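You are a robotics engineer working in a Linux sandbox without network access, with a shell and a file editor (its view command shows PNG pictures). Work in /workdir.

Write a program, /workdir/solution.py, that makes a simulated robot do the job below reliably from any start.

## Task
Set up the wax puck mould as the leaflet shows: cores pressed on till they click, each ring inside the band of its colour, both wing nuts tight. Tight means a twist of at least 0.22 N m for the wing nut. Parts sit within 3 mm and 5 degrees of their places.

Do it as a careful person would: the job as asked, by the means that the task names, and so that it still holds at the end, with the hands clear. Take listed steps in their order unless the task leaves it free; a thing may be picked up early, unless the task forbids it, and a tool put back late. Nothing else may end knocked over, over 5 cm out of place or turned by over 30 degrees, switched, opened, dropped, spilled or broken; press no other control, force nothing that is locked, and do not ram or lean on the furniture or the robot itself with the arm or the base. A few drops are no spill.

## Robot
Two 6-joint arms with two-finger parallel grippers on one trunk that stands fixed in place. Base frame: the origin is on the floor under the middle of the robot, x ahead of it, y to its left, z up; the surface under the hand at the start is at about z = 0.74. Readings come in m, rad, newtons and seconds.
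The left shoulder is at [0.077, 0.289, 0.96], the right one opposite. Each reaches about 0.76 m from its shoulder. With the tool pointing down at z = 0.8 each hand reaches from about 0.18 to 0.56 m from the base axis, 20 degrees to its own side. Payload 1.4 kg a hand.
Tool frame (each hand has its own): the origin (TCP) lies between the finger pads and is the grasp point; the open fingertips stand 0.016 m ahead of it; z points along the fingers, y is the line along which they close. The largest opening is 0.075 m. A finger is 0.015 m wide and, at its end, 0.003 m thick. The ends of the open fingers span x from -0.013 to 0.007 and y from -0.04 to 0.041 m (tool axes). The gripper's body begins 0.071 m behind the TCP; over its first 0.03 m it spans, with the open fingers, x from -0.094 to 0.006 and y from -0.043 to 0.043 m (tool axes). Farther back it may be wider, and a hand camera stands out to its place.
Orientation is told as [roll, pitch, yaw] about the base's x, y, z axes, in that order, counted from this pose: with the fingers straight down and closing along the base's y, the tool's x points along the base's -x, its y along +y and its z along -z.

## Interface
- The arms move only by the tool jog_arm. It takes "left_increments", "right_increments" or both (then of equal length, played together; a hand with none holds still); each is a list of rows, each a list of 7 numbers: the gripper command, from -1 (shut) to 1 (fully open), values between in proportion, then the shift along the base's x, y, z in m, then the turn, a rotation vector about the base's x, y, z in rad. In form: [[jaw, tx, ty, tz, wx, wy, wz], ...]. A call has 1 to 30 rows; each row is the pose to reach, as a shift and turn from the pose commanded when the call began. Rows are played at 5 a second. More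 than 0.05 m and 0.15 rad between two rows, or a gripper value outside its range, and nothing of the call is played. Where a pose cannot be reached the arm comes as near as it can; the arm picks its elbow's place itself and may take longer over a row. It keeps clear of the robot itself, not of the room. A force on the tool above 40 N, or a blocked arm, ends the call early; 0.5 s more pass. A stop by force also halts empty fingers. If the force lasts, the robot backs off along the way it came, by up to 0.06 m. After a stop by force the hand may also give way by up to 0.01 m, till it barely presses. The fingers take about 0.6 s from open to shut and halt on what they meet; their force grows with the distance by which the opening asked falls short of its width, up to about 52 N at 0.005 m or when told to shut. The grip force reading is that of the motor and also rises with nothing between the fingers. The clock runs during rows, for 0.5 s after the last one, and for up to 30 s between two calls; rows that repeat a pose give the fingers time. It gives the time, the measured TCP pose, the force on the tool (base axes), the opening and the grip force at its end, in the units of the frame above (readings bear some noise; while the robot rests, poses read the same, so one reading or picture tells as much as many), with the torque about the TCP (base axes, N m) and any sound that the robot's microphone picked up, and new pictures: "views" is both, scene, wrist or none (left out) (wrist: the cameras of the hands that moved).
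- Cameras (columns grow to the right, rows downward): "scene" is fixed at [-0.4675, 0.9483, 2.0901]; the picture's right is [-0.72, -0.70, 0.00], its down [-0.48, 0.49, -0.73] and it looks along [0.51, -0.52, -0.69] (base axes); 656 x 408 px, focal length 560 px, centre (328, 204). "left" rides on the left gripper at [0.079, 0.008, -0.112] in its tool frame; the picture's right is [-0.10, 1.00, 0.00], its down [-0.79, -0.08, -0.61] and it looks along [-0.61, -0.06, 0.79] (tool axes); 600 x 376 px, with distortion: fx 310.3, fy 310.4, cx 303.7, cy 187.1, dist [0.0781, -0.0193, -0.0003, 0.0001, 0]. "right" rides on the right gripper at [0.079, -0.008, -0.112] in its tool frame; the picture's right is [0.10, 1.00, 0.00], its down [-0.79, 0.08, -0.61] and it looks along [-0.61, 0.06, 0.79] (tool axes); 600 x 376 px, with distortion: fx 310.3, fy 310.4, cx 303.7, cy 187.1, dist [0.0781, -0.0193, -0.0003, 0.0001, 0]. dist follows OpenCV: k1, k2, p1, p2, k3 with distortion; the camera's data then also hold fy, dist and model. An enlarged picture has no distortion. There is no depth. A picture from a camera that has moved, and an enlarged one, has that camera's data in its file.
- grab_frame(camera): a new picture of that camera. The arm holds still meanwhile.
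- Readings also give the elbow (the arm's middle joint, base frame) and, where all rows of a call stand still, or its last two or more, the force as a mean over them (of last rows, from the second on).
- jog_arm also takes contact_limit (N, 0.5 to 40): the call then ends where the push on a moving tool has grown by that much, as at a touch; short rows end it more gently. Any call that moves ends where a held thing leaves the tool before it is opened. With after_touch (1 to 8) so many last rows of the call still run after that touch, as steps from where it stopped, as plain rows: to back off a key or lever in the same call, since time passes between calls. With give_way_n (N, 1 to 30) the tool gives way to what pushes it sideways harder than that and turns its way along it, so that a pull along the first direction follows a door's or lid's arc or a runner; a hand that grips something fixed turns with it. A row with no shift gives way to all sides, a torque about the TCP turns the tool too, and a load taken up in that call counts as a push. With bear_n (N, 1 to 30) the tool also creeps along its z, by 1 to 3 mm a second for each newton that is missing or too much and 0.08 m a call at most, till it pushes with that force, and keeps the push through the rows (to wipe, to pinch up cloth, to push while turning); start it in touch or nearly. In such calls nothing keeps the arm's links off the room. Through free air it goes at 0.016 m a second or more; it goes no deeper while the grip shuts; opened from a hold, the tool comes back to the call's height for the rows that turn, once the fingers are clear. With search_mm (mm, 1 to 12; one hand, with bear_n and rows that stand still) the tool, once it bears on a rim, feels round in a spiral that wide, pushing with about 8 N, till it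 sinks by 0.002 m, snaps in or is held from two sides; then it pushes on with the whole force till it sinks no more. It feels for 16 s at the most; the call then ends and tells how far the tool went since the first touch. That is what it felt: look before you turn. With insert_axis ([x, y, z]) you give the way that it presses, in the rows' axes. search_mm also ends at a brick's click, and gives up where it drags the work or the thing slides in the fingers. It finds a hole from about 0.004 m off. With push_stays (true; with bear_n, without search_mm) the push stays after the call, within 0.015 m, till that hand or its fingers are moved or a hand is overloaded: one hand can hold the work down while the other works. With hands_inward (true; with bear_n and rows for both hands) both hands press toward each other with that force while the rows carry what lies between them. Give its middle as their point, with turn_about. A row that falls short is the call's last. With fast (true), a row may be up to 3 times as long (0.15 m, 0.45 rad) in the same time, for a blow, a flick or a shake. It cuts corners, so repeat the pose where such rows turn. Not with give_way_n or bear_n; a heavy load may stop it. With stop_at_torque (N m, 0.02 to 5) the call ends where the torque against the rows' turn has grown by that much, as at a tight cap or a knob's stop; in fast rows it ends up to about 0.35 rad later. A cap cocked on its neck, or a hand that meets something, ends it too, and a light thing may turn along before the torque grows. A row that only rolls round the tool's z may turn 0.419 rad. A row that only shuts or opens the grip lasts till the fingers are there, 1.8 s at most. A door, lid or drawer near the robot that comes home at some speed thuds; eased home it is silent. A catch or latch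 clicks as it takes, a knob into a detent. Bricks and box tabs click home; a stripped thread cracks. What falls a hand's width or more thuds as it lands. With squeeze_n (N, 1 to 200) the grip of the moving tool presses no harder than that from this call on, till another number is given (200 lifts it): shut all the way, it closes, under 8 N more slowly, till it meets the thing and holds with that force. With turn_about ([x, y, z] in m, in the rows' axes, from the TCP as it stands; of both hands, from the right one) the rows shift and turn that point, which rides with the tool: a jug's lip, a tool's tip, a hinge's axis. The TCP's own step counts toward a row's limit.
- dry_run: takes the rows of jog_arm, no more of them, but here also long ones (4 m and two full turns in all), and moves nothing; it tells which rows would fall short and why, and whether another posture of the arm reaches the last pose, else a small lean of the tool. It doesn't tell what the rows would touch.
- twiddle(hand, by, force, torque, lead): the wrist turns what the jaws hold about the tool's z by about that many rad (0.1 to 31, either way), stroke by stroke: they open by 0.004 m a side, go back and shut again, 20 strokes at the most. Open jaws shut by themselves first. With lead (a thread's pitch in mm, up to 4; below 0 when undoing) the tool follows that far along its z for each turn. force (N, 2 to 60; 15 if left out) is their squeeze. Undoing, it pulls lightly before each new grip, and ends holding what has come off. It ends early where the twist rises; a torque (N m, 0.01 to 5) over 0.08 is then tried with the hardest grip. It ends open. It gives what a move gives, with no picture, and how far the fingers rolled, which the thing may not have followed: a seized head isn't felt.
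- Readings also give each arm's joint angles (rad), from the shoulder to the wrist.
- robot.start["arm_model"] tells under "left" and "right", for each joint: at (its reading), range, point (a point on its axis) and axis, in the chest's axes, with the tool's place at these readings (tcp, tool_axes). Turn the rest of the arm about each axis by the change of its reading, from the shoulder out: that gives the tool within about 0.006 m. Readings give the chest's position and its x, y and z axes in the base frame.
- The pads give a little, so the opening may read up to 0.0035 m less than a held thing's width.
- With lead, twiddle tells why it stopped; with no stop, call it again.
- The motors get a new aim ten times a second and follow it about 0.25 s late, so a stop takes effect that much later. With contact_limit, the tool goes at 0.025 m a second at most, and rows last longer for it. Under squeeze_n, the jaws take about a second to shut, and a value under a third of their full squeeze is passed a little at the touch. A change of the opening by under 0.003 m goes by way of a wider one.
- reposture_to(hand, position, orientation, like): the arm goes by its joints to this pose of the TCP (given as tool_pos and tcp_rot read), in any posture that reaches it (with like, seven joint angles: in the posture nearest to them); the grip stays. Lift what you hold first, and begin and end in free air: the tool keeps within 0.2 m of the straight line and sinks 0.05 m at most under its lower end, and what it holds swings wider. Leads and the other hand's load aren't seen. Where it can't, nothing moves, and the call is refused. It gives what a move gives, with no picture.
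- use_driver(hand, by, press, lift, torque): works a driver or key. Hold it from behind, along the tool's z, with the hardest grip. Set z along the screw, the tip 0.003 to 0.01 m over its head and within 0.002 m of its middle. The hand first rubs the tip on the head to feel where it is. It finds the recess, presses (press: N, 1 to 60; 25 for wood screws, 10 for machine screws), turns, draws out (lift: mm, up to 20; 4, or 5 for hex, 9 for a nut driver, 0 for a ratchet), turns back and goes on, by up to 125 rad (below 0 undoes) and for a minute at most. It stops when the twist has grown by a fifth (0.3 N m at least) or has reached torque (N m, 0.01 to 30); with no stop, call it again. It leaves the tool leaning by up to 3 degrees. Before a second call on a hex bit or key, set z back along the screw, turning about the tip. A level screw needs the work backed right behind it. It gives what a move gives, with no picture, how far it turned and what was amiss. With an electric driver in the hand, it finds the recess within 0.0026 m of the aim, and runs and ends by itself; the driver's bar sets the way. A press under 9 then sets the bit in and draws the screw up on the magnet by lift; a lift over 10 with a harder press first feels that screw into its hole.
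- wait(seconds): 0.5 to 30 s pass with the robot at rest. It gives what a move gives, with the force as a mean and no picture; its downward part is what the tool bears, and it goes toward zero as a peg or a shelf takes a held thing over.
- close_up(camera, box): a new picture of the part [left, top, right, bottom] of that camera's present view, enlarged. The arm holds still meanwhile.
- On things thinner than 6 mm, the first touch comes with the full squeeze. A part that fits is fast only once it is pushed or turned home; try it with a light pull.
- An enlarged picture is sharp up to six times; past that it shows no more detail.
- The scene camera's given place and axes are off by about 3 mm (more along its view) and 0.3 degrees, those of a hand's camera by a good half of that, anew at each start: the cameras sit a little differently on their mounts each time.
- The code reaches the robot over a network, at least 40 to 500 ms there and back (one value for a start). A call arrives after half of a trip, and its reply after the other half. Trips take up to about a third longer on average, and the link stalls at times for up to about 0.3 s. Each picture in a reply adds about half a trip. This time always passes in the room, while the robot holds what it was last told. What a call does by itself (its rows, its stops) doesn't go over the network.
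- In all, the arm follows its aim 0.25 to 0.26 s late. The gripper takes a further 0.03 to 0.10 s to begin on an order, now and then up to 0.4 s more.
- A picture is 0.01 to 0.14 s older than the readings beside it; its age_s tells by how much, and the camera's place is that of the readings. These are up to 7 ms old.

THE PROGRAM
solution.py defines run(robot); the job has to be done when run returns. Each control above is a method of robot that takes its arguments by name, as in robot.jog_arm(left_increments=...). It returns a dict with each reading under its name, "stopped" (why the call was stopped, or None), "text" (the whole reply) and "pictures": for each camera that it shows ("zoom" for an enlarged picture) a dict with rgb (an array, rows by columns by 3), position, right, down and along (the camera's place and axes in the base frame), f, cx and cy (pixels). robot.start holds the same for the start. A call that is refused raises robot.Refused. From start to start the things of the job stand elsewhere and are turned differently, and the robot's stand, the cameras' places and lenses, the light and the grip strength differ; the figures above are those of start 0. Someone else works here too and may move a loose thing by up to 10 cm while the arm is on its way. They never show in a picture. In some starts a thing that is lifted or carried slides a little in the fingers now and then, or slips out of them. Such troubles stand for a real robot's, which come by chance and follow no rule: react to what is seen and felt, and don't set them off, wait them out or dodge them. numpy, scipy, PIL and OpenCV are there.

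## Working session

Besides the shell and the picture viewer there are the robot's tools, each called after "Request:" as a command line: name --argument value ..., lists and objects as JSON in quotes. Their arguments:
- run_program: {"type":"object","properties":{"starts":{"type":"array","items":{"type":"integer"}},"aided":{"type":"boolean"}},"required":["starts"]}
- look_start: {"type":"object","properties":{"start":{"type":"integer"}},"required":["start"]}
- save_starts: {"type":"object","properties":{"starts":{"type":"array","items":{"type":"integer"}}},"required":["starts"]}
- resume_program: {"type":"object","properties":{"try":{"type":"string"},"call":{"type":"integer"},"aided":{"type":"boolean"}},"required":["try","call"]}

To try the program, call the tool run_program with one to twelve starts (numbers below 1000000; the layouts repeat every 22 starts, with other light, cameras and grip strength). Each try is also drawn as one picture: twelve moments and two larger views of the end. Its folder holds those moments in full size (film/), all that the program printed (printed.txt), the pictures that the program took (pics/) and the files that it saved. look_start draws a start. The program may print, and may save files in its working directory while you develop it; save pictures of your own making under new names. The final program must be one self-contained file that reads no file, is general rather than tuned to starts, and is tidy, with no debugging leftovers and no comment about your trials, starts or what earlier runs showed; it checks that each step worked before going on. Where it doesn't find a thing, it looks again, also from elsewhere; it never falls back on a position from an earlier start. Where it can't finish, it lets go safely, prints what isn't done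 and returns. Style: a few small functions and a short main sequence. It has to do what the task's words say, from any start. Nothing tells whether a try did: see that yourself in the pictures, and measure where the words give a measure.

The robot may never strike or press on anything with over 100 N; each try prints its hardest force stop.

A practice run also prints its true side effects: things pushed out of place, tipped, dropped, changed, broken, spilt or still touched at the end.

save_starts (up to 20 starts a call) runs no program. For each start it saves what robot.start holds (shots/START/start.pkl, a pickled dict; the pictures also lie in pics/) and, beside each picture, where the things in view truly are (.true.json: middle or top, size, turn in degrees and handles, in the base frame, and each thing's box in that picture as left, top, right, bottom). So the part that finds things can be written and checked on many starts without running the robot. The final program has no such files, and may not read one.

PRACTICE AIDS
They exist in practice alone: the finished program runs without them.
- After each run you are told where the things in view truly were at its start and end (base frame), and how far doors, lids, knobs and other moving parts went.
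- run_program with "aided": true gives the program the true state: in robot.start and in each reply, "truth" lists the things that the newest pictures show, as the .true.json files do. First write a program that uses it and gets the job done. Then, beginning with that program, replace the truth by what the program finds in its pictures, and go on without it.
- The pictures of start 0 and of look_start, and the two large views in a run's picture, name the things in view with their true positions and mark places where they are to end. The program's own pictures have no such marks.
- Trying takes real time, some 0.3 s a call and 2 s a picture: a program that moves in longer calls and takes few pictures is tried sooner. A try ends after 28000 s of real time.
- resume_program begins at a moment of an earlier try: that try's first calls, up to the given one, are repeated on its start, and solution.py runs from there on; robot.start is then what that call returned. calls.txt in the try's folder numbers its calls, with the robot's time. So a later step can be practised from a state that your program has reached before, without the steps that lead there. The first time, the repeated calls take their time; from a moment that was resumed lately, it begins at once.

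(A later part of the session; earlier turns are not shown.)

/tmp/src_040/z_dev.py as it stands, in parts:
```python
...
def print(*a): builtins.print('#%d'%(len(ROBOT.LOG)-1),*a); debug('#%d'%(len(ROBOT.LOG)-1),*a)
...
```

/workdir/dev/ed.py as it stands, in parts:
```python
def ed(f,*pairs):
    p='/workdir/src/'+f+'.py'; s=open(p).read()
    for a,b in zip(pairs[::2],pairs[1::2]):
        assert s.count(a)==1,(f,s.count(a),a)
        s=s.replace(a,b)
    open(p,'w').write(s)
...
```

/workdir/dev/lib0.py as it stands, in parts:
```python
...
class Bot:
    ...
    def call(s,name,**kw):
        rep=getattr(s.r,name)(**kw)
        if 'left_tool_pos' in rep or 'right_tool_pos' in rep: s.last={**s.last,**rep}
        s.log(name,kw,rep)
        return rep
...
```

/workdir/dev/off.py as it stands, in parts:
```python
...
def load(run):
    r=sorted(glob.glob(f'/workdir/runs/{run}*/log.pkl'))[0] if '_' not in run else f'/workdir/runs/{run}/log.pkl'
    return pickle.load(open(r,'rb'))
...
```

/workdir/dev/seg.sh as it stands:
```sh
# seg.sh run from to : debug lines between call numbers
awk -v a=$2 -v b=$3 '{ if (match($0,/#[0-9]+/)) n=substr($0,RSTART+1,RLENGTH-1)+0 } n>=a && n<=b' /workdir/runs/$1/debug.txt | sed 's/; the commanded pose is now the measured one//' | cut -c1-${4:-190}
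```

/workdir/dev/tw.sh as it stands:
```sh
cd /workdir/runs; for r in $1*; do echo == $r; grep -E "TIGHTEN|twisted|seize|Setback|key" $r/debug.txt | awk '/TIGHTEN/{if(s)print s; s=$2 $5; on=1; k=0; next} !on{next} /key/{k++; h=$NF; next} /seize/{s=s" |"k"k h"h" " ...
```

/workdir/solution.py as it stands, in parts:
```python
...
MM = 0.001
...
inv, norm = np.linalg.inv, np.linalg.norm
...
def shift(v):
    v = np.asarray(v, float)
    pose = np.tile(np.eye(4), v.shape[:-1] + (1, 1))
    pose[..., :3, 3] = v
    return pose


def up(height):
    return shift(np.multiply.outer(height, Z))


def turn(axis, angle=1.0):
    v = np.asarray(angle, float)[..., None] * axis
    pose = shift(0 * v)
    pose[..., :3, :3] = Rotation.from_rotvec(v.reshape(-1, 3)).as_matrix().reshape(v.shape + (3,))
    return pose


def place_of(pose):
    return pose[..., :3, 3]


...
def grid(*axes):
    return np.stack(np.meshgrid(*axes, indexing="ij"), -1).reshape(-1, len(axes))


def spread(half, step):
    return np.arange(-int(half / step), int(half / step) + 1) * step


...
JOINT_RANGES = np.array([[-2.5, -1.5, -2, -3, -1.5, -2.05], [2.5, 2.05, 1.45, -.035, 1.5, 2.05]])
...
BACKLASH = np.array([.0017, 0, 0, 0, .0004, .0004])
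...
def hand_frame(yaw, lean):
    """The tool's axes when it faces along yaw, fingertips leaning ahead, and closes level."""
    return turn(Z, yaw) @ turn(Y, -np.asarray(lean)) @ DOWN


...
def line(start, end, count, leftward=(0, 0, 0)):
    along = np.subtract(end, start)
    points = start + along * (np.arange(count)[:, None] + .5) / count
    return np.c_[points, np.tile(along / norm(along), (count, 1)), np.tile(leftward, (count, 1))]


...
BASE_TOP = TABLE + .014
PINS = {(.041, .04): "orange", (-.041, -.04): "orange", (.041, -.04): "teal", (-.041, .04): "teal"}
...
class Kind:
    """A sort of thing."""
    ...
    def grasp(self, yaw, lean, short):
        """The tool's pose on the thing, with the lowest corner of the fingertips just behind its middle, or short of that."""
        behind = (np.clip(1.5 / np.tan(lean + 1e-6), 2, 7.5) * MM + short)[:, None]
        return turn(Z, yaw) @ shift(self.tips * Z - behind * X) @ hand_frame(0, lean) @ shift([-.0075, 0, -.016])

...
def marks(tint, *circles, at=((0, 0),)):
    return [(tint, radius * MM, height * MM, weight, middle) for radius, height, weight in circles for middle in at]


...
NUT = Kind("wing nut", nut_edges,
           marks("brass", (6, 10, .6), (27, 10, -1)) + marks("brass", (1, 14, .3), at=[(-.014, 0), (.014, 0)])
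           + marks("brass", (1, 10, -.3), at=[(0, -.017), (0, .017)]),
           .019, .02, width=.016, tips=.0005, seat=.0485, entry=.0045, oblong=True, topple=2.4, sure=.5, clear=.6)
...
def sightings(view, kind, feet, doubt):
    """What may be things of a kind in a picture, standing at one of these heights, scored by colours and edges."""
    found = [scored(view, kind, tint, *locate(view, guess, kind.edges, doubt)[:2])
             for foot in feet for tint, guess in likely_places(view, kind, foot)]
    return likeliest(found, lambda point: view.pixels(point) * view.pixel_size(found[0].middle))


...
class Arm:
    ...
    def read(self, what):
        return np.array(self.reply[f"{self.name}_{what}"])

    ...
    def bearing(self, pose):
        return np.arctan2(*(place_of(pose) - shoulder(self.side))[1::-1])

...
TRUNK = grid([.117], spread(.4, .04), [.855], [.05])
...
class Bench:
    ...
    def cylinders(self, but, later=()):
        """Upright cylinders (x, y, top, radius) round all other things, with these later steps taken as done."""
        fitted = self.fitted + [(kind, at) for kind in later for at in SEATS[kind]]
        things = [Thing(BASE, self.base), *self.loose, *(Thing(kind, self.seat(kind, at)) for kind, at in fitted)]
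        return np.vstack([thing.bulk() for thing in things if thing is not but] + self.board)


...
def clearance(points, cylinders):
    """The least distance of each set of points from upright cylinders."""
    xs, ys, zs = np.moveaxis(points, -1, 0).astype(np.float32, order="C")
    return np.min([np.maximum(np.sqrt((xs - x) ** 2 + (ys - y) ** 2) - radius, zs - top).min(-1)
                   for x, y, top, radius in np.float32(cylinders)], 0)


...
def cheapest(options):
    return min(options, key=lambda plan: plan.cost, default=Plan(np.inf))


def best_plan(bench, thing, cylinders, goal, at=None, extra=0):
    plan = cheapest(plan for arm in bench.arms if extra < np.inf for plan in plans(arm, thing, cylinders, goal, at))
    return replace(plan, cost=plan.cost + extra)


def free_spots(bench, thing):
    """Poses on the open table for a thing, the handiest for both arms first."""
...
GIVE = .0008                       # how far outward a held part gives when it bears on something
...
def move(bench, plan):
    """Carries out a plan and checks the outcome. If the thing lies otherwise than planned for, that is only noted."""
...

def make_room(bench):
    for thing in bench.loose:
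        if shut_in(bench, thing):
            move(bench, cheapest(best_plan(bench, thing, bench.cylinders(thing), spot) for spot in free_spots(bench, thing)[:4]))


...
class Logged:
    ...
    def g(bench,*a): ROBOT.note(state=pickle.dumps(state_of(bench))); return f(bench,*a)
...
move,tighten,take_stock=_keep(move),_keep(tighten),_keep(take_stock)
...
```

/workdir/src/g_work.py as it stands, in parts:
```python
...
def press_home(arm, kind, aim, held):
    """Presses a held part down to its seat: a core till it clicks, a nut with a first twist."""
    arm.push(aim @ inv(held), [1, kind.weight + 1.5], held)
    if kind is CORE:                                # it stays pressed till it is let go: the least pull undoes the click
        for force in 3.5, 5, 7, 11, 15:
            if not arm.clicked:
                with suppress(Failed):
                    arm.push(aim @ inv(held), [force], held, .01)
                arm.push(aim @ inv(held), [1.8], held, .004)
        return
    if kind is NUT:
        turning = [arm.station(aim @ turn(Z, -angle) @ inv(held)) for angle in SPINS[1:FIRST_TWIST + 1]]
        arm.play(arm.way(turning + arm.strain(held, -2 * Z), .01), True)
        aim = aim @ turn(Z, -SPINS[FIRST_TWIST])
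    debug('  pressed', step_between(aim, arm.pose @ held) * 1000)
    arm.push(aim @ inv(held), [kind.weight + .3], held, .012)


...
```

```bash
cd /workdir/dev; sh seg.sh 040_start259 505 640 | cut -c1-170 | head -120; sh tw.sh 040 | head -40
```

```text
  #510 see mould 0.72 [-0.7 -0.5 -0.1 -0.1 -3.9 -0. ]
  #511 see wing nut 0.75 [   0.5   -1.5   -0.2   -0.9   -7.9 -501.2]
  seated [ 1.16  -1.232 -0.516] 0.005
MOVE wing nut right (-0.098, 0) cost 1.3 lean 0.49 [ 0.316 -0.223  0.736] #511
  #514 see wing nut 0.72 [-2.   0.8  5.3 -6.3 -1.5 -2.2]
  #518 see wing nut 0.78 [ -0.3   1.2  -0.7  -0.2 -10.7  -4.2]
  grasp miss [ 4.985 -3.514  1.198]
  #522 see wing nut 0.77 [  0.    0.3  -0.2  -2.4 -13.5   2. ]
  grasp miss [ 2.681 -1.872  1.344]
  #526 see wing nut 0.75 [  0.3   0.4   0.2  -2.8 -15.8  -0.3]
  grasp miss [ 2.264 -2.492  0.211]
  #529 see wing nut 0.75 [ -0.3  -0.    0.2  -3.2 -13.8   0. ]
  grasp miss [ 2.005 -2.908  0.452]
  #531 see wing nut 0.68 [-1.1 -1.4  1.8 -9.3 21.8 -6.7]
  #534 see wing nut 0.72 [  0.3  -3.2   1.4 -17.7  19.1   3.7]
  #535 see mould 0.79 [-2.8  2.4  0.3  2.8  5.4  0.5]
  #536 see stud 0.69 [ 1.1 -0.5 -0.1  0.   0.1  0. ]
  #536 see stud 0.90 [ 0.1  0.5  0.1 -0.  -0.1 -0. ]
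  peck 0 [-0.8  0.   0. ] [1.9 1.4 2.3]
  #539 see wing nut 0.72 [-0.2 -0.1 -0.3  0.6  6.4  3. ]
  #540 see mould 0.74 [-0.4 -0.6 -0.8 -0.2  0.5  0.5]
  peck 1 [-0.8  0.   0. ] [1.8 0.1 2.9]
  peck 2 [-0.8  0.   0. ] [-0.3  0.7  2.7]
  peck 3 [-0.4  0.4  0. ] [-0.9  0.7  2.7]
  #544 see wing nut 0.72 [-0.   0.2  0.1 -2.9  4.5  2.5]
  #545 see mould 0.73 [-0.4 -0.1 -0.1 -1.1  0.3 -1.2]
  peck 4 [-1.6 -0.1  0. ] [-1.2 -0.8  2.9]
  peck 5 [ 0.  -0.5  0. ] [ 1.1 -0.6  2.9]
  peck 6 [-1.1  1.   0. ] [-1.3  0.7  3. ]
  #549 see wing nut 0.71 [ 0.2 -0.2 -0.2 -2.6 -1.5  1.9]
  #550 see mould 0.72 [-0.1 -0.  -0.1  1.1  2.  -0. ]
  peck 7 [-1.4 -1.   0. ] [-1.4  1.4  2.7]
  peck 8 [0.5 0.4 0. ] [-0.6  0.5  2.6]
  peck 9 [-2.2  0.6  0. ] [-1.8  0.1  2.7]
  #554 see wing nut 0.72 [-0.4 -0.   0.  -2.2  3.6  1.9]
  #555 see mould 0.73 [-0.8  0.6 -0.1 -0.6 -0.9  1.8]
  peck 10 [-0.2 -1.3  0. ] [ 0.2 -1.4  2.8]
  peck 11 [-0.3  1.4  0. ] [-0.9 -0.6  2.7]
  peck 12 [-2.3 -0.7  0. ] [-2.1  0.8  2.8]
  #559 see wing nut 0.73 [ 0.   0.   0.2 -3.  -2.3  3.2]
  #560 see mould 0.71 [-0.4  0.1  0.1 -0.7  0.   0.9]
  peck 13 [ 1.  -0.4  0. ] [0.4 0.2 2.6]
  peck 14 [-1.9  1.5  0. ] [-0.9  0.   2.3]
  peck 15 [-1.1 -1.8  0. ] [-1.9 -1.3  2.8]
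  #564 see wing nut 0.74 [-1.1  0.4  0.  -3.8  0.8  4.8]
  #565 see mould 0.72 [ 0.3 -0.3 -0.  -0.3 -0.3 -1.2]
  peck 16 [0.8 1.2 0. ] [-0.   0.8  2.5]
  peck 17 [-3.   0.2  0. ] [-1.8  1.6  2.6]
  peck 18 [ 0.8 -1.4  0. ] [-0.5 -0.8  2.5]
  #569 see wing nut 0.73 [ 1.2 -1.   0.2 -3.6  1.   4.3]
  #570 see mould 0.73 [ 1.  -0.8 -0.2 -0.1  0.4 -1.7]
  peck 19 [-0.8  2.1  0. ] [-0.   0.1  2.7]
  peck 20 [-2.4 -1.6  0. ] [-2.7 -0.2  2.6]
  peck 21 [1.6 0.2 0. ] [ 0.9 -0.9  2.4]
  #574 see wing nut 0.69 [1.3 0.2 0.5 1.  5.6 0.4]
  #575 see mould 0.73 [ 0.8 -0.4  0.2  0.2 -0.2 -1.5]
  peck 22 [-2.8  1.4  0. ] [0.3 0.1 3.2]
  peck 23 [-0.3 -2.2  0. ] [-2.4  0.1  2.9]
  peck 24 [0.6 2.  0. ] [-0.1 -0.9  2.9]
  #579 see wing nut 0.65 [-2.5  1.2  0.  -3.5 -1.6  5.1]
  #580 see mould 0.74 [-1.4  1.2 -0.2  1.1  1.4  2.3]
  peck 25 [-3.4 -0.7  0. ] [-2.9  1.4  3.1]
  peck 26 [ 1.7 -1.1  0. ] [1.4 1.5 3.1]
  peck 27 [-1.8  2.4  0. ] [-0.6  0.5  3.3]
  #584 see wing nut 0.70 [ 1.  -1.4 -0.7 -6.  -1.8  3.7]
  #585 see mould 0.73 [-0.7 -0.2 -0.4 -1.8 -0.2  0.6]
  peck 28 [-1.8 -2.4  0. ] [-2.8 -1.8  2.5]
  peck 29 [1.8 1.1 0. ] [ 1.8 -0.5  3.1]
#587 Setback: the wing nut does not go on
  #589 see wing nut 0.75 [  0.8   1.7   1.2 -20.9  23.7   3.2]
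  #594 see wing nut 0.74 [  1.4   1.    4.1 -10.3   4.4   3.1]
wing nut [(0.56, [0.32, -0.223, 0.736]), (0.26, [0.558, 0.205, 0.738])]
MOVE wing nut left (-0.098, 0) cost 2.6 lean 0.56 [ 0.32  -0.223  0.736] #621
  #624 see wing nut 0.75 [ -3.8  -0.3   9.4 -20.    8.4  -0.3]
  #629 see wing nut 0.65 [-0.2  1.2  0.2 -6.  -1.2  6.3]
  grasp miss [0.882 1.842 1.583]
  #631 see wing nut 0.78 [  -0.    -1.5   -0.2  -30.6   -6.  -377. ]
  #634 see wing nut 0.72 [  -0.6    0.6    0.6   19.3   31.9 -373.9]
  #635 see mould 0.78 [-4.5 -1.1  0.5 -3.   2.7  1.7]
  #636 see stud 0.70 [ 1.3 -0.6 -0.1 -0.1  0.2 -0. ]
  #636 see stud 0.87 [ 0.2  0.6 -0.   0.1 -0.  -0. ]
  peck 0 [-0.8 -0.   0. ] [ 2.3 -0.1  0.8]
  #639 see wing nut 0.80 [   1.4   -0.7   -0.9    4.5   -5.3 -378.8]
  #640 see mould 0.69 [-1.3  0.4 -0.3  1.6  1.7 -0.5]
  peck 1 [-0.8 -0.   0. ] [-0.2  1.2 -3.8]
  pressed [  2.162  -1.147  -0.024  -7.554 -10.043  -0.296]
== 040_start242
(.098,#530 |13k h1.0 H.42/.0 .24 .39 .46 .21
(-.098,#630 |12k h.2 T.07/....... |1k h-.3 T.00/.0 .32 .45.
(.098,#751 |0k h-.3 H.42/.0 .44 .35 .43 .5 .17
== 040_start243
(.098,#504 |12k h.3 T.70/-.1...... |1k h.0 H.98/.1 .17 .16 .15 .27 .23 .23. |1k h.4 H.98/.2 .23 .3. .14 .21 .61 -.13
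(-.098,#649 |10k h.4 T.21/....... |1k h-.9 T.21/....... |1k h-.9 T.21/....... |1k h-2.4 T.14/.0 .31 .5.
(.098,#801 |0k h-2.4 H.98/.2 .18 .16 .12 .19 .25 .53.
== 040_start244
(.098,#509 |12k h.2 T.14/....... |1k h-.5 T.07/.0 .38 .64.
(-.098,#631 |12k h-.3 T.35/....... |1k h-1.1 T.35/.0 .34 .47.
(.098,#742 |0k h-1.1 T.07/.0 .35 .53 .13
== 040_start251
(.098,#564 |11k h.2 T.28/....... |1k h-.5 T.28/....... |1k h-1.5 T.00/.0 .28 .27 .36 .36 .38 .29 .46 .19
(-.098,#710 |12k h.2 T.00/....... |1k h-1.0 T.00/.0 .41 .44 .55 .11
(.098,#819 |0k h-1.0 T.00/.0 .49 -.12
== 040_start253
(.098,#508 |13k h-.0 H.98/.0 .15 .11 .36 .28 .24 .29 .28 .11 |1k h-.2 H.98/.0 .19 .31 .23 .43 .27 .27 .11 .36 -.21 |1k h-.1 H.98/.0 .21 .2 .27 .31 .42 .4 .46.
(-.098,#661 |12k h-.4 T.84/....... |1k h-1.0 H.77/.0 .15 .15 .12 .18 .15 .21. |1k h-.1 H.91/.0 .26 .3 .28 .38 .47.
(.098,#806 |0k h-.1 H.98/.1 .2 .23 .21 .26 .32 .37 .43. |1k h.1 H.98/.1 .22 .15 .19 .69.
== 040_start257
(.098,#502 |13k h-.1 T.28/.0 .33 .41 .37 .39 .4 .45.
(-.098,#605 |10k h-.2 T.49/....... |1k h.0 T.49/....... |1k h-1.0 T.49/....... |1k h-1.8 H.56/.0 .25 .11 .2 .29 .32 .3 .31 .21 |1k h-1.1 H.56/.0 .18 .27 .33 .33 .33 .4 .42 .39 .19 |1k h-.6 H.56/.0 .29 .19 .21 .25 .33 .4 .46 .21
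(.098,#805 |0k h-.6 T.28/.0 .34 .41 .46.
== 040_start259
(.098,#648 |12k h.4 T.21/....... |1k h-.2 T.00/.0 .25 .3 .39 .36 .38 .37 .47.
(-.098,#772 |11k h.2 T.00/....... |1k h-.3 T.00/.0 .26 .51 .15
(.098,#875 |0k h-.3 T.00/.0 .39 .62.
== 040_start263
(.098,#495 |12k h.5 T.21/.0 .28 .24 .26 .32 .32 .44 .33 .35 .1 |1k h-.3 T.21/.0 .38 .4 .48.
(-.098,#618 |12k h-.3 T.07/....... |1k h-.7 T.00/.0 .37 .44 .37 .57 .15
(.098,#737 |0k h-.7 T.21/.0 .43 .38 .49.
```

```bash
cd /workdir/dev; for d in ../runs/03[5-9]* ../runs/040*; do awk -v D=$(basename $d) '/^MOVE/{m=$2} /^TIGHTEN/{m="T"} /heard/{ if (m!="core") print D, m, $0}' $d/debug.txt; done | head -30; cat pv.py | head -40
```

```text
035_start4 wing   #130 heard thud
035_start4 wing   #174 heard thud
037_start38 disc   #144 heard thud
from off import *
# pv.py cols scale run:k,k,k ...
ims=[]
for a in sys.argv[3:]:
    run,ks=a.split(':'); L=load(run)
    for k in ks.split(','):
        dots=not k.endswith('n'); k=int(k.rstrip('n'))
        v=view_of(L[k][2]); im=v.rgb
        if dots and 'fit' in v.note: im=overlay(v,v.note['fit'],v.note['outline'])
        im=im.astype(np.uint8); cv2.putText(im,run[4:]+' %d'%k,(3,14),0,.5,(255,255,0)); ims.append(im)
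show(ims,int(sys.argv[1]),float(sys.argv[2]))
```

```bash
cd /workdir/dev; python3 pv.py 3 0.8 040_start259:529,531,534,535,539,564; python3 - <<'E'
from off import *
L=load('040_start259')
for k in list(range(515,546)):
    n,kw,d=L[k]
    if n=='jog_arm':
        print(k,np.round(d['right_tool_pos'],4),np.round(d['right_tcp_rot'],2),np.round(d['right_wrist_force'],1),np.round(d['right_joint angles'],2),d['text'][:100].replace('\n',' ') if 'reach' in d['text'] or 'clear' in d['text'] else '')
E
```

```text
515 [ 0.33 -0.22  0.79] [-0.1  -0.55  1.12] [-0.6 -1.3  0.6] [ 0.18  0.11  0.    2.62 -0.02  1.2  -0.83] 
516 [ 0.33 -0.22  0.77] [-0.1  -0.56  1.12] [-0.6  0.1  0.9] [ 0.18  0.21  0.    2.64 -0.14  1.2  -0.83] 
517 [ 0.32 -0.22  0.76] [-0.08 -0.55  1.11] [ 0.  -0.3  1.6] [ 0.18  0.22  0.    2.65 -0.15  1.2  -0.83] 
519 [ 0.32 -0.22  0.77] [-0.08 -0.55  1.11] [ 0.  -0.5 -0.7] [ 0.19  0.21  0.    2.65 -0.14  1.2  -0.82] 
520 [ 0.33 -0.22  0.77] [-0.1  -0.56  1.12] [ 0.5  0.6 -1.6] [ 0.2   0.2   0.    2.65 -0.15  1.21 -0.81] 
521 [ 0.32 -0.22  0.76] [-0.09 -0.55  1.11] [ 0.4 -0.4  1.1] [ 0.19  0.22  0.    2.66 -0.17  1.21 -0.81] 
523 [ 0.32 -0.22  0.77] [-0.1  -0.55  1.11] [-0.7  0.6 -1. ] [ 0.19  0.22  0.    2.65 -0.15  1.21 -0.82] 
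524 [ 0.33 -0.22  0.77] [-0.1  -0.55  1.12] [ 0.1  0.1 -0.6] [ 0.19  0.21  0.    2.64 -0.14  1.21 -0.82] 
525 [ 0.32 -0.22  0.77] [-0.09 -0.55  1.12] [-0.4 -0.9  0.2] [ 0.19  0.22  0.    2.65 -0.16  1.2  -0.82] 
527 [ 0.33 -0.22  0.77] [-0.1  -0.56  1.12] [ 0.6  0.  -0.2] [ 0.19  0.21  0.    2.64 -0.15  1.2  -0.82] 
528 [ 0.32 -0.22  0.77] [-0.09 -0.55  1.11] [-0.7 -0.5 -0.3] [ 0.19  0.22  0.    2.65 -0.16  1.2  -0.82] 
530 [ 0.32 -0.22  0.77] [-0.08 -0.55  1.11] [-1.3 -0.3  1.5] [ 0.19  0.22  0.    2.65 -0.15  1.2  -0.81] 
532 [ 0.32 -0.22  0.8 ] [-0.1  -0.56  1.12] [ 0.4 -0.9 -0.4] [ 0.19  0.09  0.    2.62  0.    1.2  -0.81] 
533 [0.34 0.19 0.86] [-0.07 -0.59  1.57] [-0.9 -0.3 -0.7] [ 1.02  0.9   0.    1.06  0.64  1.34 -0.47] 
537 [0.33 0.2  0.84] [-0.08 -0.6   1.58] [-0.1 -0.7  0.3] [ 1.04  0.91  0.    1.13  0.54  1.35 -0.46] 
538 [0.34 0.2  0.84] [-0.09 -0.62  1.58] [-0.1  0.7  3.4] [ 1.03  0.9   0.    1.16  0.49  1.34 -0.45] 
541 [0.34 0.2  0.84] [-0.1  -0.62  1.58] [0.6 0.6 5.2] [ 1.03  0.89  0.    1.18  0.47  1.35 -0.45] 
542 [0.33 0.2  0.84] [-0.1  -0.62  1.58] [ 0.2 -0.9  2.9] [ 1.04  0.88  0.    1.2   0.47  1.35 -0.45] 
543 [0.34 0.2  0.84] [-0.1  -0.62  1.58] [-0.2  0.6  3.4] [ 1.03  0.89  0.    1.19  0.47  1.35 -0.45] 
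```

View /tmp/a.png

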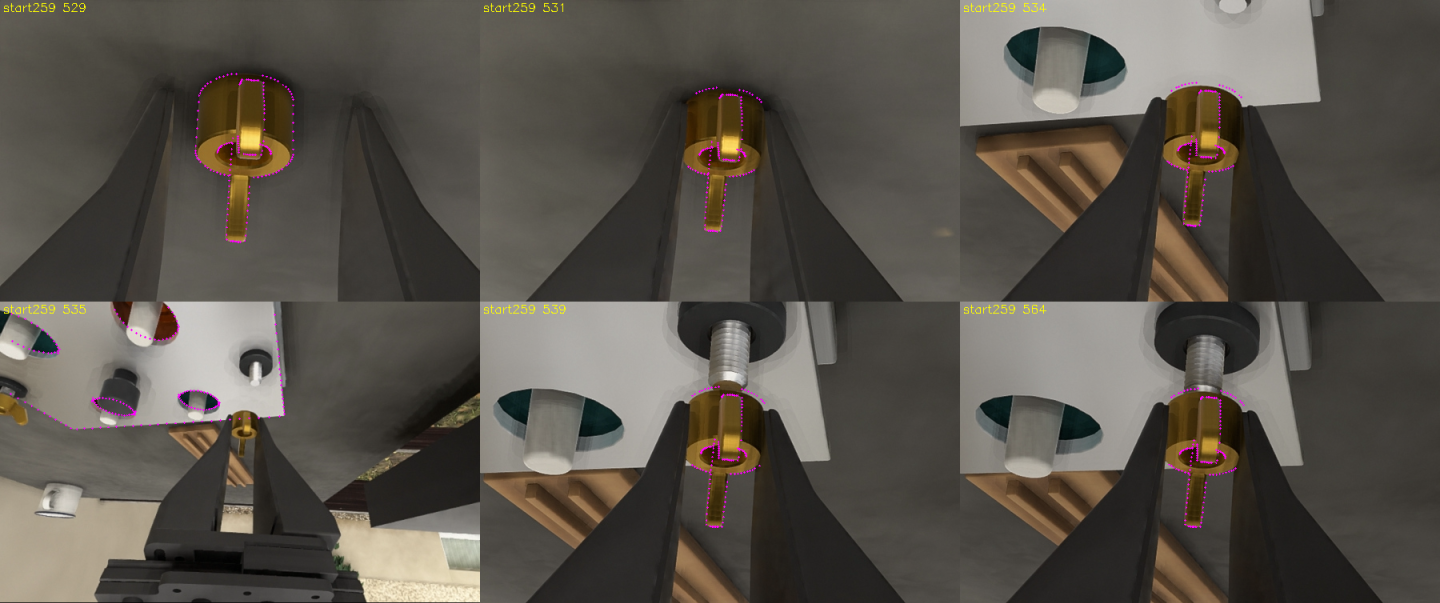

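```bash
cd /workdir; cp -r src /tmp/src_041
python3 - <<'E'
import re
p='/workdir/src/g_work.py'; s=open(p).read()
s=s.replace("# it stays pressed till it is let go: the least pull undoes the click","# it stays pressed till it is let go, lest the click come undone")
open(p,'w').write(s)
E
cat > dev/final.sh <<'E'
cd /workdir; cat src/[a-y]_*.py | grep -v '^ *debug\(_fit\)\?(' > solution.py
python3 - <<'P'
import ast,collections,builtins
src=open('/workdir/solution.py').read(); t=ast.parse(src)
loads=collections.Counter(n.id for n in ast.walk(t) if isinstance(n,ast.Name) and isinstance(n.ctx,ast.Load))
attrs=collections.Counter(n.attr for n in ast.walk(t) if isinstance(n,ast.Attribute) and isinstance(n.ctx,ast.Load))
top=set()
for n in t.body:
    if isinstance(n,(ast.Import,ast.ImportFrom)): top|={a.asname or a.name for a in n.names}
    elif isinstance(n,(ast.FunctionDef,ast.ClassDef)): top.add(n.name)
    elif isinstance(n,ast.Assign): top|={m.id for x in n.targets for m in ast.walk(x) if isinstance(m,ast.Name)}
print('unused top:',[k for k in top if not loads[k]])
for c in t.body:
    if isinstance(c,ast.ClassDef):
        names={f.name for f in c.body if isinstance(f,ast.FunctionDef)}|{f.target.id for f in c.body if isinstance(f,ast.AnnAssign)}|{n.attr for n in ast.walk(c) if isinstance(n,ast.Attribute) and isinstance(n.ctx,ast.Store)}
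        print(c.name,[k for k in names if not attrs[k] and k!='__init__'])
for f in ast.walk(t):
    if isinstance(f,ast.FunctionDef):
        st={n.id for n in ast.walk(f) if isinstance(n,ast.Name) and isinstance(n.ctx,ast.Store)}|{a.arg for g in ast.walk(f) if isinstance(g,(ast.FunctionDef,ast.Lambda)) for a in g.args.args+[x for x in (g.args.vararg,g.args.kwarg) if x]}|{g.name for g in ast.walk(f) if isinstance(g,ast.FunctionDef)}
        ld={n.id for n in ast.walk(f) if isinstance(n,ast.Name) and isinstance(n.ctx,ast.Load)}
        un=st-ld-{'_','self',f.name}
        if un: print('unused in',f.name,un)
        if f in t.body or any(f in c.body for c in t.body if isinstance(c,ast.ClassDef)):
            ud=ld-st-top-set(dir(builtins))-{'trouble'}
            if ud: print('UNDEFINED in',f.name,ud)
print(len(src.splitlines()),'lines; longest',max(map(len,src.splitlines())),'; debug' ,src.count('debug'), 'LOG',src.count('LOG'))
P
E
sh dev/final.sh; grep -n '#' solution.py | cut -c1-170; awk 'length>125{print FILENAME": "FNR": "length}' solution.py
```

```text
unused top: ['run']
Failed []
View []
Kind []
Thing []
Arm []
Bench []
Plan []
unused in band_edges {'eye'}
unused in finger_edges {'eye'}
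UNDEFINED in marks {'at'}
unused in likely_places {'score'}
UNDEFINED in go {'pace'}
1406 lines; longest 136 ; debug 0 LOG 0
24:# ---------------------------------------------------------------- poses (4 x 4, stackable)
100:# ---------------------------------------------------------------- the arms' geometry
107:ELBOW_MARGIN = .007                # the readings of a fully stretched arm are unsteady
139:# How far off the readings may be: arm mount, joint zeros, sag under gravity.
157:# ---------------------------------------------------------------- seeing
194:# An outline has a row for each edge point: place, direction, and the change of colour across it (0 if unknown).
294:# ---------------------------------------------------------------- the things
295:# A part's origin is the middle of its foot, the base's is the middle of its top.
381:    edges: Callable                # its outline as seen from a given point
382:    marks: list                    # circles (tint, radius, height, weight, middle) on which it shows or lacks a tint
385:    width: float = 0               # between the pads
386:    tips: float = 0                # height of the fingertips over its foot
387:    seat: float = 0                # height of its place over the base
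388:    entry: float = 0               # height over that place at which it meets what guides it
389:    play: float = .5 * MM          # how far off it still slips on
394:    topple: float = 2.1            # how far it may end tilted after a fall
395:    sure: float = .6               # the score of a sighting beyond doubt
396:    clear: float = .8              # the share of its outline that a close look should find
397:    bulk: list = None              # upright cylinders (x, y, radius, top) that enclose it
449:# The leaflet's steps: each kind of part, and where on the base it goes.
567:# ---------------------------------------------------------------- one arm
585:        self.tried = []            # where it has set out to grip since the last step was done
642:        return .28 * rows[:-2] + .44 * rows[1:-1] + .28 * rows[2:]      # eased, so that the soft arm doesn't swing
725:# ---------------------------------------------------------------- planning a move
729:FIRST_TWIST = 8                    # steps of SPINS by which a nut is turned on before it is let go
744:        self.slack = [*STUDS, STUDS[0]]             # the first nut is tried again once the second is tight
771:    askew: float = 0               # how far the closing jaws will turn it
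774:    at: tuple = None               # its seat on the base; None if it is only put down
835:        askew = yaw * (kind is NUT)                 # a nut that is gripped askew turns square in the jaws
881:        for yaw in SPINS[::16] if thing.lying else []:          # it may first be laid where it is easy to stand up
906:# ---------------------------------------------------------------- finding things
1013:    for _ in range(2):                              # the arm may still sway at the first look
1082:# ---------------------------------------------------------------- moving parts
1084:GIVE = .0008                       # how far outward a held part gives when it bears on something
1104:        if kind.tips < MM:                          # the fingertips feel for what it lies on
1177:    if kind is CORE:                                # it stays pressed till it is let go, lest the click come undone
1211:    if kind is PLATE and plan.at and not thing.fallen:              # once held, it hides the base from the camera
1230:    if kind is not CORE or arm.clicked:             # a core that isn't fast is taken up again
1259:# ---------------------------------------------------------------- tightening the nuts
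1260:# To run a nut down, the half-open fingers stand on either side of its hub and push the wings round, like a slotted key.
1262:ROLL = 1.87                        # rad that the wrist rolls to either side
1263:HOVER = .03                        # how far the key is drawn off the nut between strokes
1264:TWIST = .45                        # N m at the wrist, whose own friction takes a part of it
1265:LAST_TURN = .25                    # rad, at most, in one hard grip
1377:# ---------------------------------------------------------------- the job
1379:PATIENCE = 7                       # setbacks in a row, with no step done between them
solution.py: 405: 126
solution.py: 439: 133
solution.py: 442: 126
solution.py: 732: 126
solution.py: 814: 128
solution.py: 837: 136
solution.py: 892: 126
solution.py: 1248: 129
```

```bash
cd /workdir/dev; python3 - <<'E'
from ed import *
import inspect; print(inspect.getsource(ed))
E
awk 'length>120{print FNR": "$0}' ../solution.py
```

```text
def ed(f,*pairs):
    p='/workdir/src/'+f+'.py'; s=open(p).read()
    for a,b in zip(pairs[::2],pairs[1::2]):
        assert s.count(a)==1,(f,s.count(a),a)
        s=s.replace(a,b)
    open(p,'w').write(s)

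354:     return ([line(a + side * Y, b + side * Y, int(norm(b - a) / MM)) for a, b, front in zip(corners, corners[1:], fronts)
405:         """The tool's pose on the thing, with the lowest corner of the fingertips just behind its middle, or short of that."""
439:              marks("light", (25, 5, .2), (11, 5, -.4), at=PINS) + marks("light", (10, 5, .2), at=grid([-.098, .098], [-.055, .055])),
442: WASHER = Kind("washer", washer_edges, marks("light", (2.5, 4, -.7), (11, 2, -.7), (21, 2, 1.4)) + marks("brass", (6, 10, -2)),
626:         return np.clip(end - np.clip(self.lash + 3 * (self.joints + self.lash - end), -BACKLASH, BACKLASH), *JOINT_RANGES)
663:         """Goes up, across and down to a pose; if the arm is at full stretch on the way, it draws in and sets out anew."""
732: HOUSING = np.vstack([CAMERA, grid([-.094], spread(.046, .015), [-.05, -.075, -.1]), grid([-.094], spread(.09, .02), [-.115])])
783:     sections = (16, -7.5, 2.5), (2, -18, 4), (-12, -31, 6), (-26, -42, 11), (-38, -51, 16), (-50, -94, 21), (-71, -94, 21)
814:         room = np.min([clearance(fingers, beside), clearance(housing, [*cylinders, *TRUNK]), housing[..., 2].min(1) - TABLE], 0)
815:         cost[likely] = (np.where(leeway > .003, 2 * np.exp(-leeway / .012), np.inf) + abs(joints[likely, 4:]) @ [.4, .15]
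824:     """Sets of grasps on a thing: the tool's poses on it, its width, the opening, how far each is askew, its drawback."""
832:     for yaws, opening in [square] * int(tilt < 1.2) + [([-1, -.7, -.35, .35, .7, 1], .05)] * int(kind is NUT and tilt < .2):
837:         yield up(rise) @ kind.grasp(yaw, lean, .2 * kind.width * short - .004 * abs(askew) * lean), kind.width, opening, askew, drawback
892:     direct = [[best_plan(bench, thing, bench.cylinders(thing), bench.seat(kind, at), at) for at in seats] for thing in things]
927:     found = [thing for view in views for thing in sightings(view, kind, [BASE_TOP + kind.seat], doubt(12, 12, .06, .06))]
933:     for yaw, lean, distance in (0, .55, .24), (-.6, .4, .33), (-1.2, 0, .22), (0, -.15, .3), (.6, .1, .2), (1.2, .3, .3):
936:         poses = shift(place_of(base)) @ hand_frame(arm.bearing(base) + yaw * .95 ** steps, lean + .03 * steps) @ shift(-eyes)
1163:         spiral = kind.play * np.sqrt(max(k - 2, 0)) * turn(Z, 2.4 * k)[:3, 0] * [1 + plan.lean ** 2 / 2, 1, 1] - GIVE * X
1248:             move(bench, cheapest(best_plan(bench, thing, bench.cylinders(thing), spot) for spot in free_spots(bench, thing)[:4]))
1282:     """Rows that roll the key round a nut, so much deeper than where it fits, from where the wrist stands to this roll."""
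1319:     """Grips a nut hard by the tips of its wings, or by its hub with the wings just clear; returns its pose and the grasp."""
1339:     """Twists a nut bit by bit in a hard grip; returns about how it then stands, and whether it withstood the full twist."""
```

```bash
cd /workdir/dev; cp ../solution.py /tmp/sol_before_wrap.py; python3 - <<'E'
from ed import *
ed('c_parts',
'''    return ([line(a + side * Y, b + side * Y, int(norm(b - a) / MM)) for a, b, front in zip(corners, corners[1:], fronts)
             for side''','''    return ([line(a + side * Y, b + side * Y, int(norm(b - a) / MM))
             for a, b, front in zip(corners, corners[1:], fronts)
             for side''',
'''The tool's pose on the thing, with the lowest corner of the fingertips just behind its middle, or short of that.''',
'''The tool's pose on the thing, the fingertips' lowest corner just behind its middle, or short of that.''',
'''at=PINS) + marks("light", (10, 5, .2), at=grid''','''at=PINS)
             + marks("light", (10, 5, .2), at=grid''',
'''WASHER = Kind("washer", washer_edges, marks(''','''WASHER = Kind("washer", washer_edges,
              marks(''')
ed('d_arm',
'''        return np.clip(end - np.clip(self.lash + 3 * (self.joints + self.lash - end), -BACKLASH, BACKLASH), *JOINT_RANGES)''',
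'''        lash = np.clip(self.lash + 3 * (self.joints + self.lash - end), -BACKLASH, BACKLASH)
        return np.clip(end - lash, *JOINT_RANGES)''',
'''Goes up, across and down to a pose; if the arm is at full stretch on the way, it draws in and sets out anew.''',
'''Goes up, across and down to a pose; at full stretch on the way, the arm draws in and sets out anew.''')
ed('e_plan',
'''[-.05, -.075, -.1]), grid([-.094], spread(.09''','''[-.05, -.075, -.1]),
                     grid([-.094], spread(.09''',
'''    sections = (16, -7.5, 2.5), (2, -18, 4), (-12, -31, 6), (-26, -42, 11), (-38, -51, 16), (-50, -94, 21), (-71, -94, 21)''',
'''    sections = [(16, -7.5, 2.5), (2, -18, 4), (-12, -31, 6), (-26, -42, 11),
                (-38, -51, 16), (-50, -94, 21), (-71, -94, 21)]''',
'''clearance(housing, [*cylinders, *TRUNK]), housing[..., 2]''','''clearance(housing, [*cylinders, *TRUNK]),
                       housing[..., 2]''',
'''np.inf) + abs(joints[likely, 4:]) @ [.4, .15]
''','''np.inf)
                        + abs(joints[likely, 4:]) @ [.4, .15]
''',
'''Sets of grasps on a thing: the tool's poses on it, its width, the opening, how far each is askew, its drawback.''',
'''Sets of grasps on a thing: the tool's poses on it, its width, the opening, how askew each is, its drawback.''',
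'''    for yaws, opening in [square] * int(tilt < 1.2) + [([-1, -.7, -.35, .35, .7, 1], .05)] * int(kind is NUT and tilt < .2):''',
'''    slanted = [-1, -.7, -.35, .35, .7, 1], .05
    for yaws, opening in [square] * int(tilt < 1.2) + [slanted] * int(kind is NUT and tilt < .2):''',
'''        yield up(rise) @ kind.grasp(yaw, lean, .2 * kind.width * short - .004 * abs(askew) * lean), kind.width, opening, askew, drawback''',
'''        grasps = up(rise) @ kind.grasp(yaw, lean, .2 * kind.width * short - .004 * abs(askew) * lean)
        yield grasps, kind.width, opening, askew, drawback''',
'''at) for at in seats] for thing in things]''','''at) for at in seats]
              for thing in things]''')
ed('f_find',
'''    found = [thing for view in views for thing in sightings(view, kind, [BASE_TOP''','''    found = [thing for view in views
             for thing in sightings(view, kind, [BASE_TOP''',
'''    for yaw, lean, distance in (0, .55, .24), (-.6, .4, .33), (-1.2, 0, .22), (0, -.15, .3), (.6, .1, .2), (1.2, .3, .3):
        steps = np.arange(25)
''','''    wishes = (0, .55, .24), (-.6, .4, .33), (-1.2, 0, .22), (0, -.15, .3), (.6, .1, .2), (1.2, .3, .3)
    steps = np.arange(25)
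    for yaw, lean, distance in wishes:
''',
'''        poses = shift(place_of(base)) @ hand_frame(arm.bearing(base) + yaw * .95 ** steps, lean + .03 * steps) @ shift(-eyes)''',
'''        frames = hand_frame(arm.bearing(base) + yaw * .95 ** steps, lean + .03 * steps)
        poses = shift(place_of(base)) @ frames @ shift(-eyes)''')
ed('g_work',
'''[1 + plan.lean ** 2 / 2, 1, 1] - GIVE * X
        spot = shift(turn(Z, arm.joints[0])[:3, :3] @ spiral)''','''[1 + plan.lean ** 2 / 2, 1, 1]
        spot = shift(turn(Z, arm.joints[0])[:3, :3] @ (spiral - GIVE * X))''',
'''def make_room(bench):
''','''def make_room(bench):
    """Brings out any part that the earlier steps would shut in."""
''',
'''            move(bench, cheapest(best_plan(bench, thing, bench.cylinders(thing), spot) for spot in free_spots(bench, thing)[:4]))''',
'''            spots = free_spots(bench, thing)[:4]
            move(bench, cheapest(best_plan(bench, thing, bench.cylinders(thing), spot) for spot in spots))''')
ed('h_nuts',
'''Rows that roll the key round a nut, so much deeper than where it fits, from where the wrist stands to this roll.''',
'''Rows that roll the key round a nut, so much deeper than where it fits, from the present roll to this one.''',
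'''Grips a nut hard by the tips of its wings, or by its hub with the wings just clear; returns its pose and the grasp.''',
'''Grips a nut hard by its wings' tips, or by its hub with the wings just clear; returns its pose and the grasp.''',
'''Twists a nut bit by bit in a hard grip; returns about how it then stands, and whether it withstood the full twist.''',
'''Twists a nut bit by bit in a hard grip; returns about how it then stands, and whether it bore the full twist.''')
E
sh final.sh; diff /tmp/sol_before_wrap.py ../solution.py | grep -c '^>'; cd ..; python3 -c "import solution; print('ok')"; rm -rf __pycache__; cp solution.py /tmp/final_041.py
```

```text
unused top: ['run']
Failed []
View []
Kind []
Thing []
Arm []
Bench []
Plan []
unused in band_edges {'eye'}
unused in finger_edges {'eye'}
UNDEFINED in marks {'at'}
unused in likely_places {'score'}
UNDEFINED in go {'pace'}
1422 lines; longest 120 ; debug 0 LOG 0
40
ok
```

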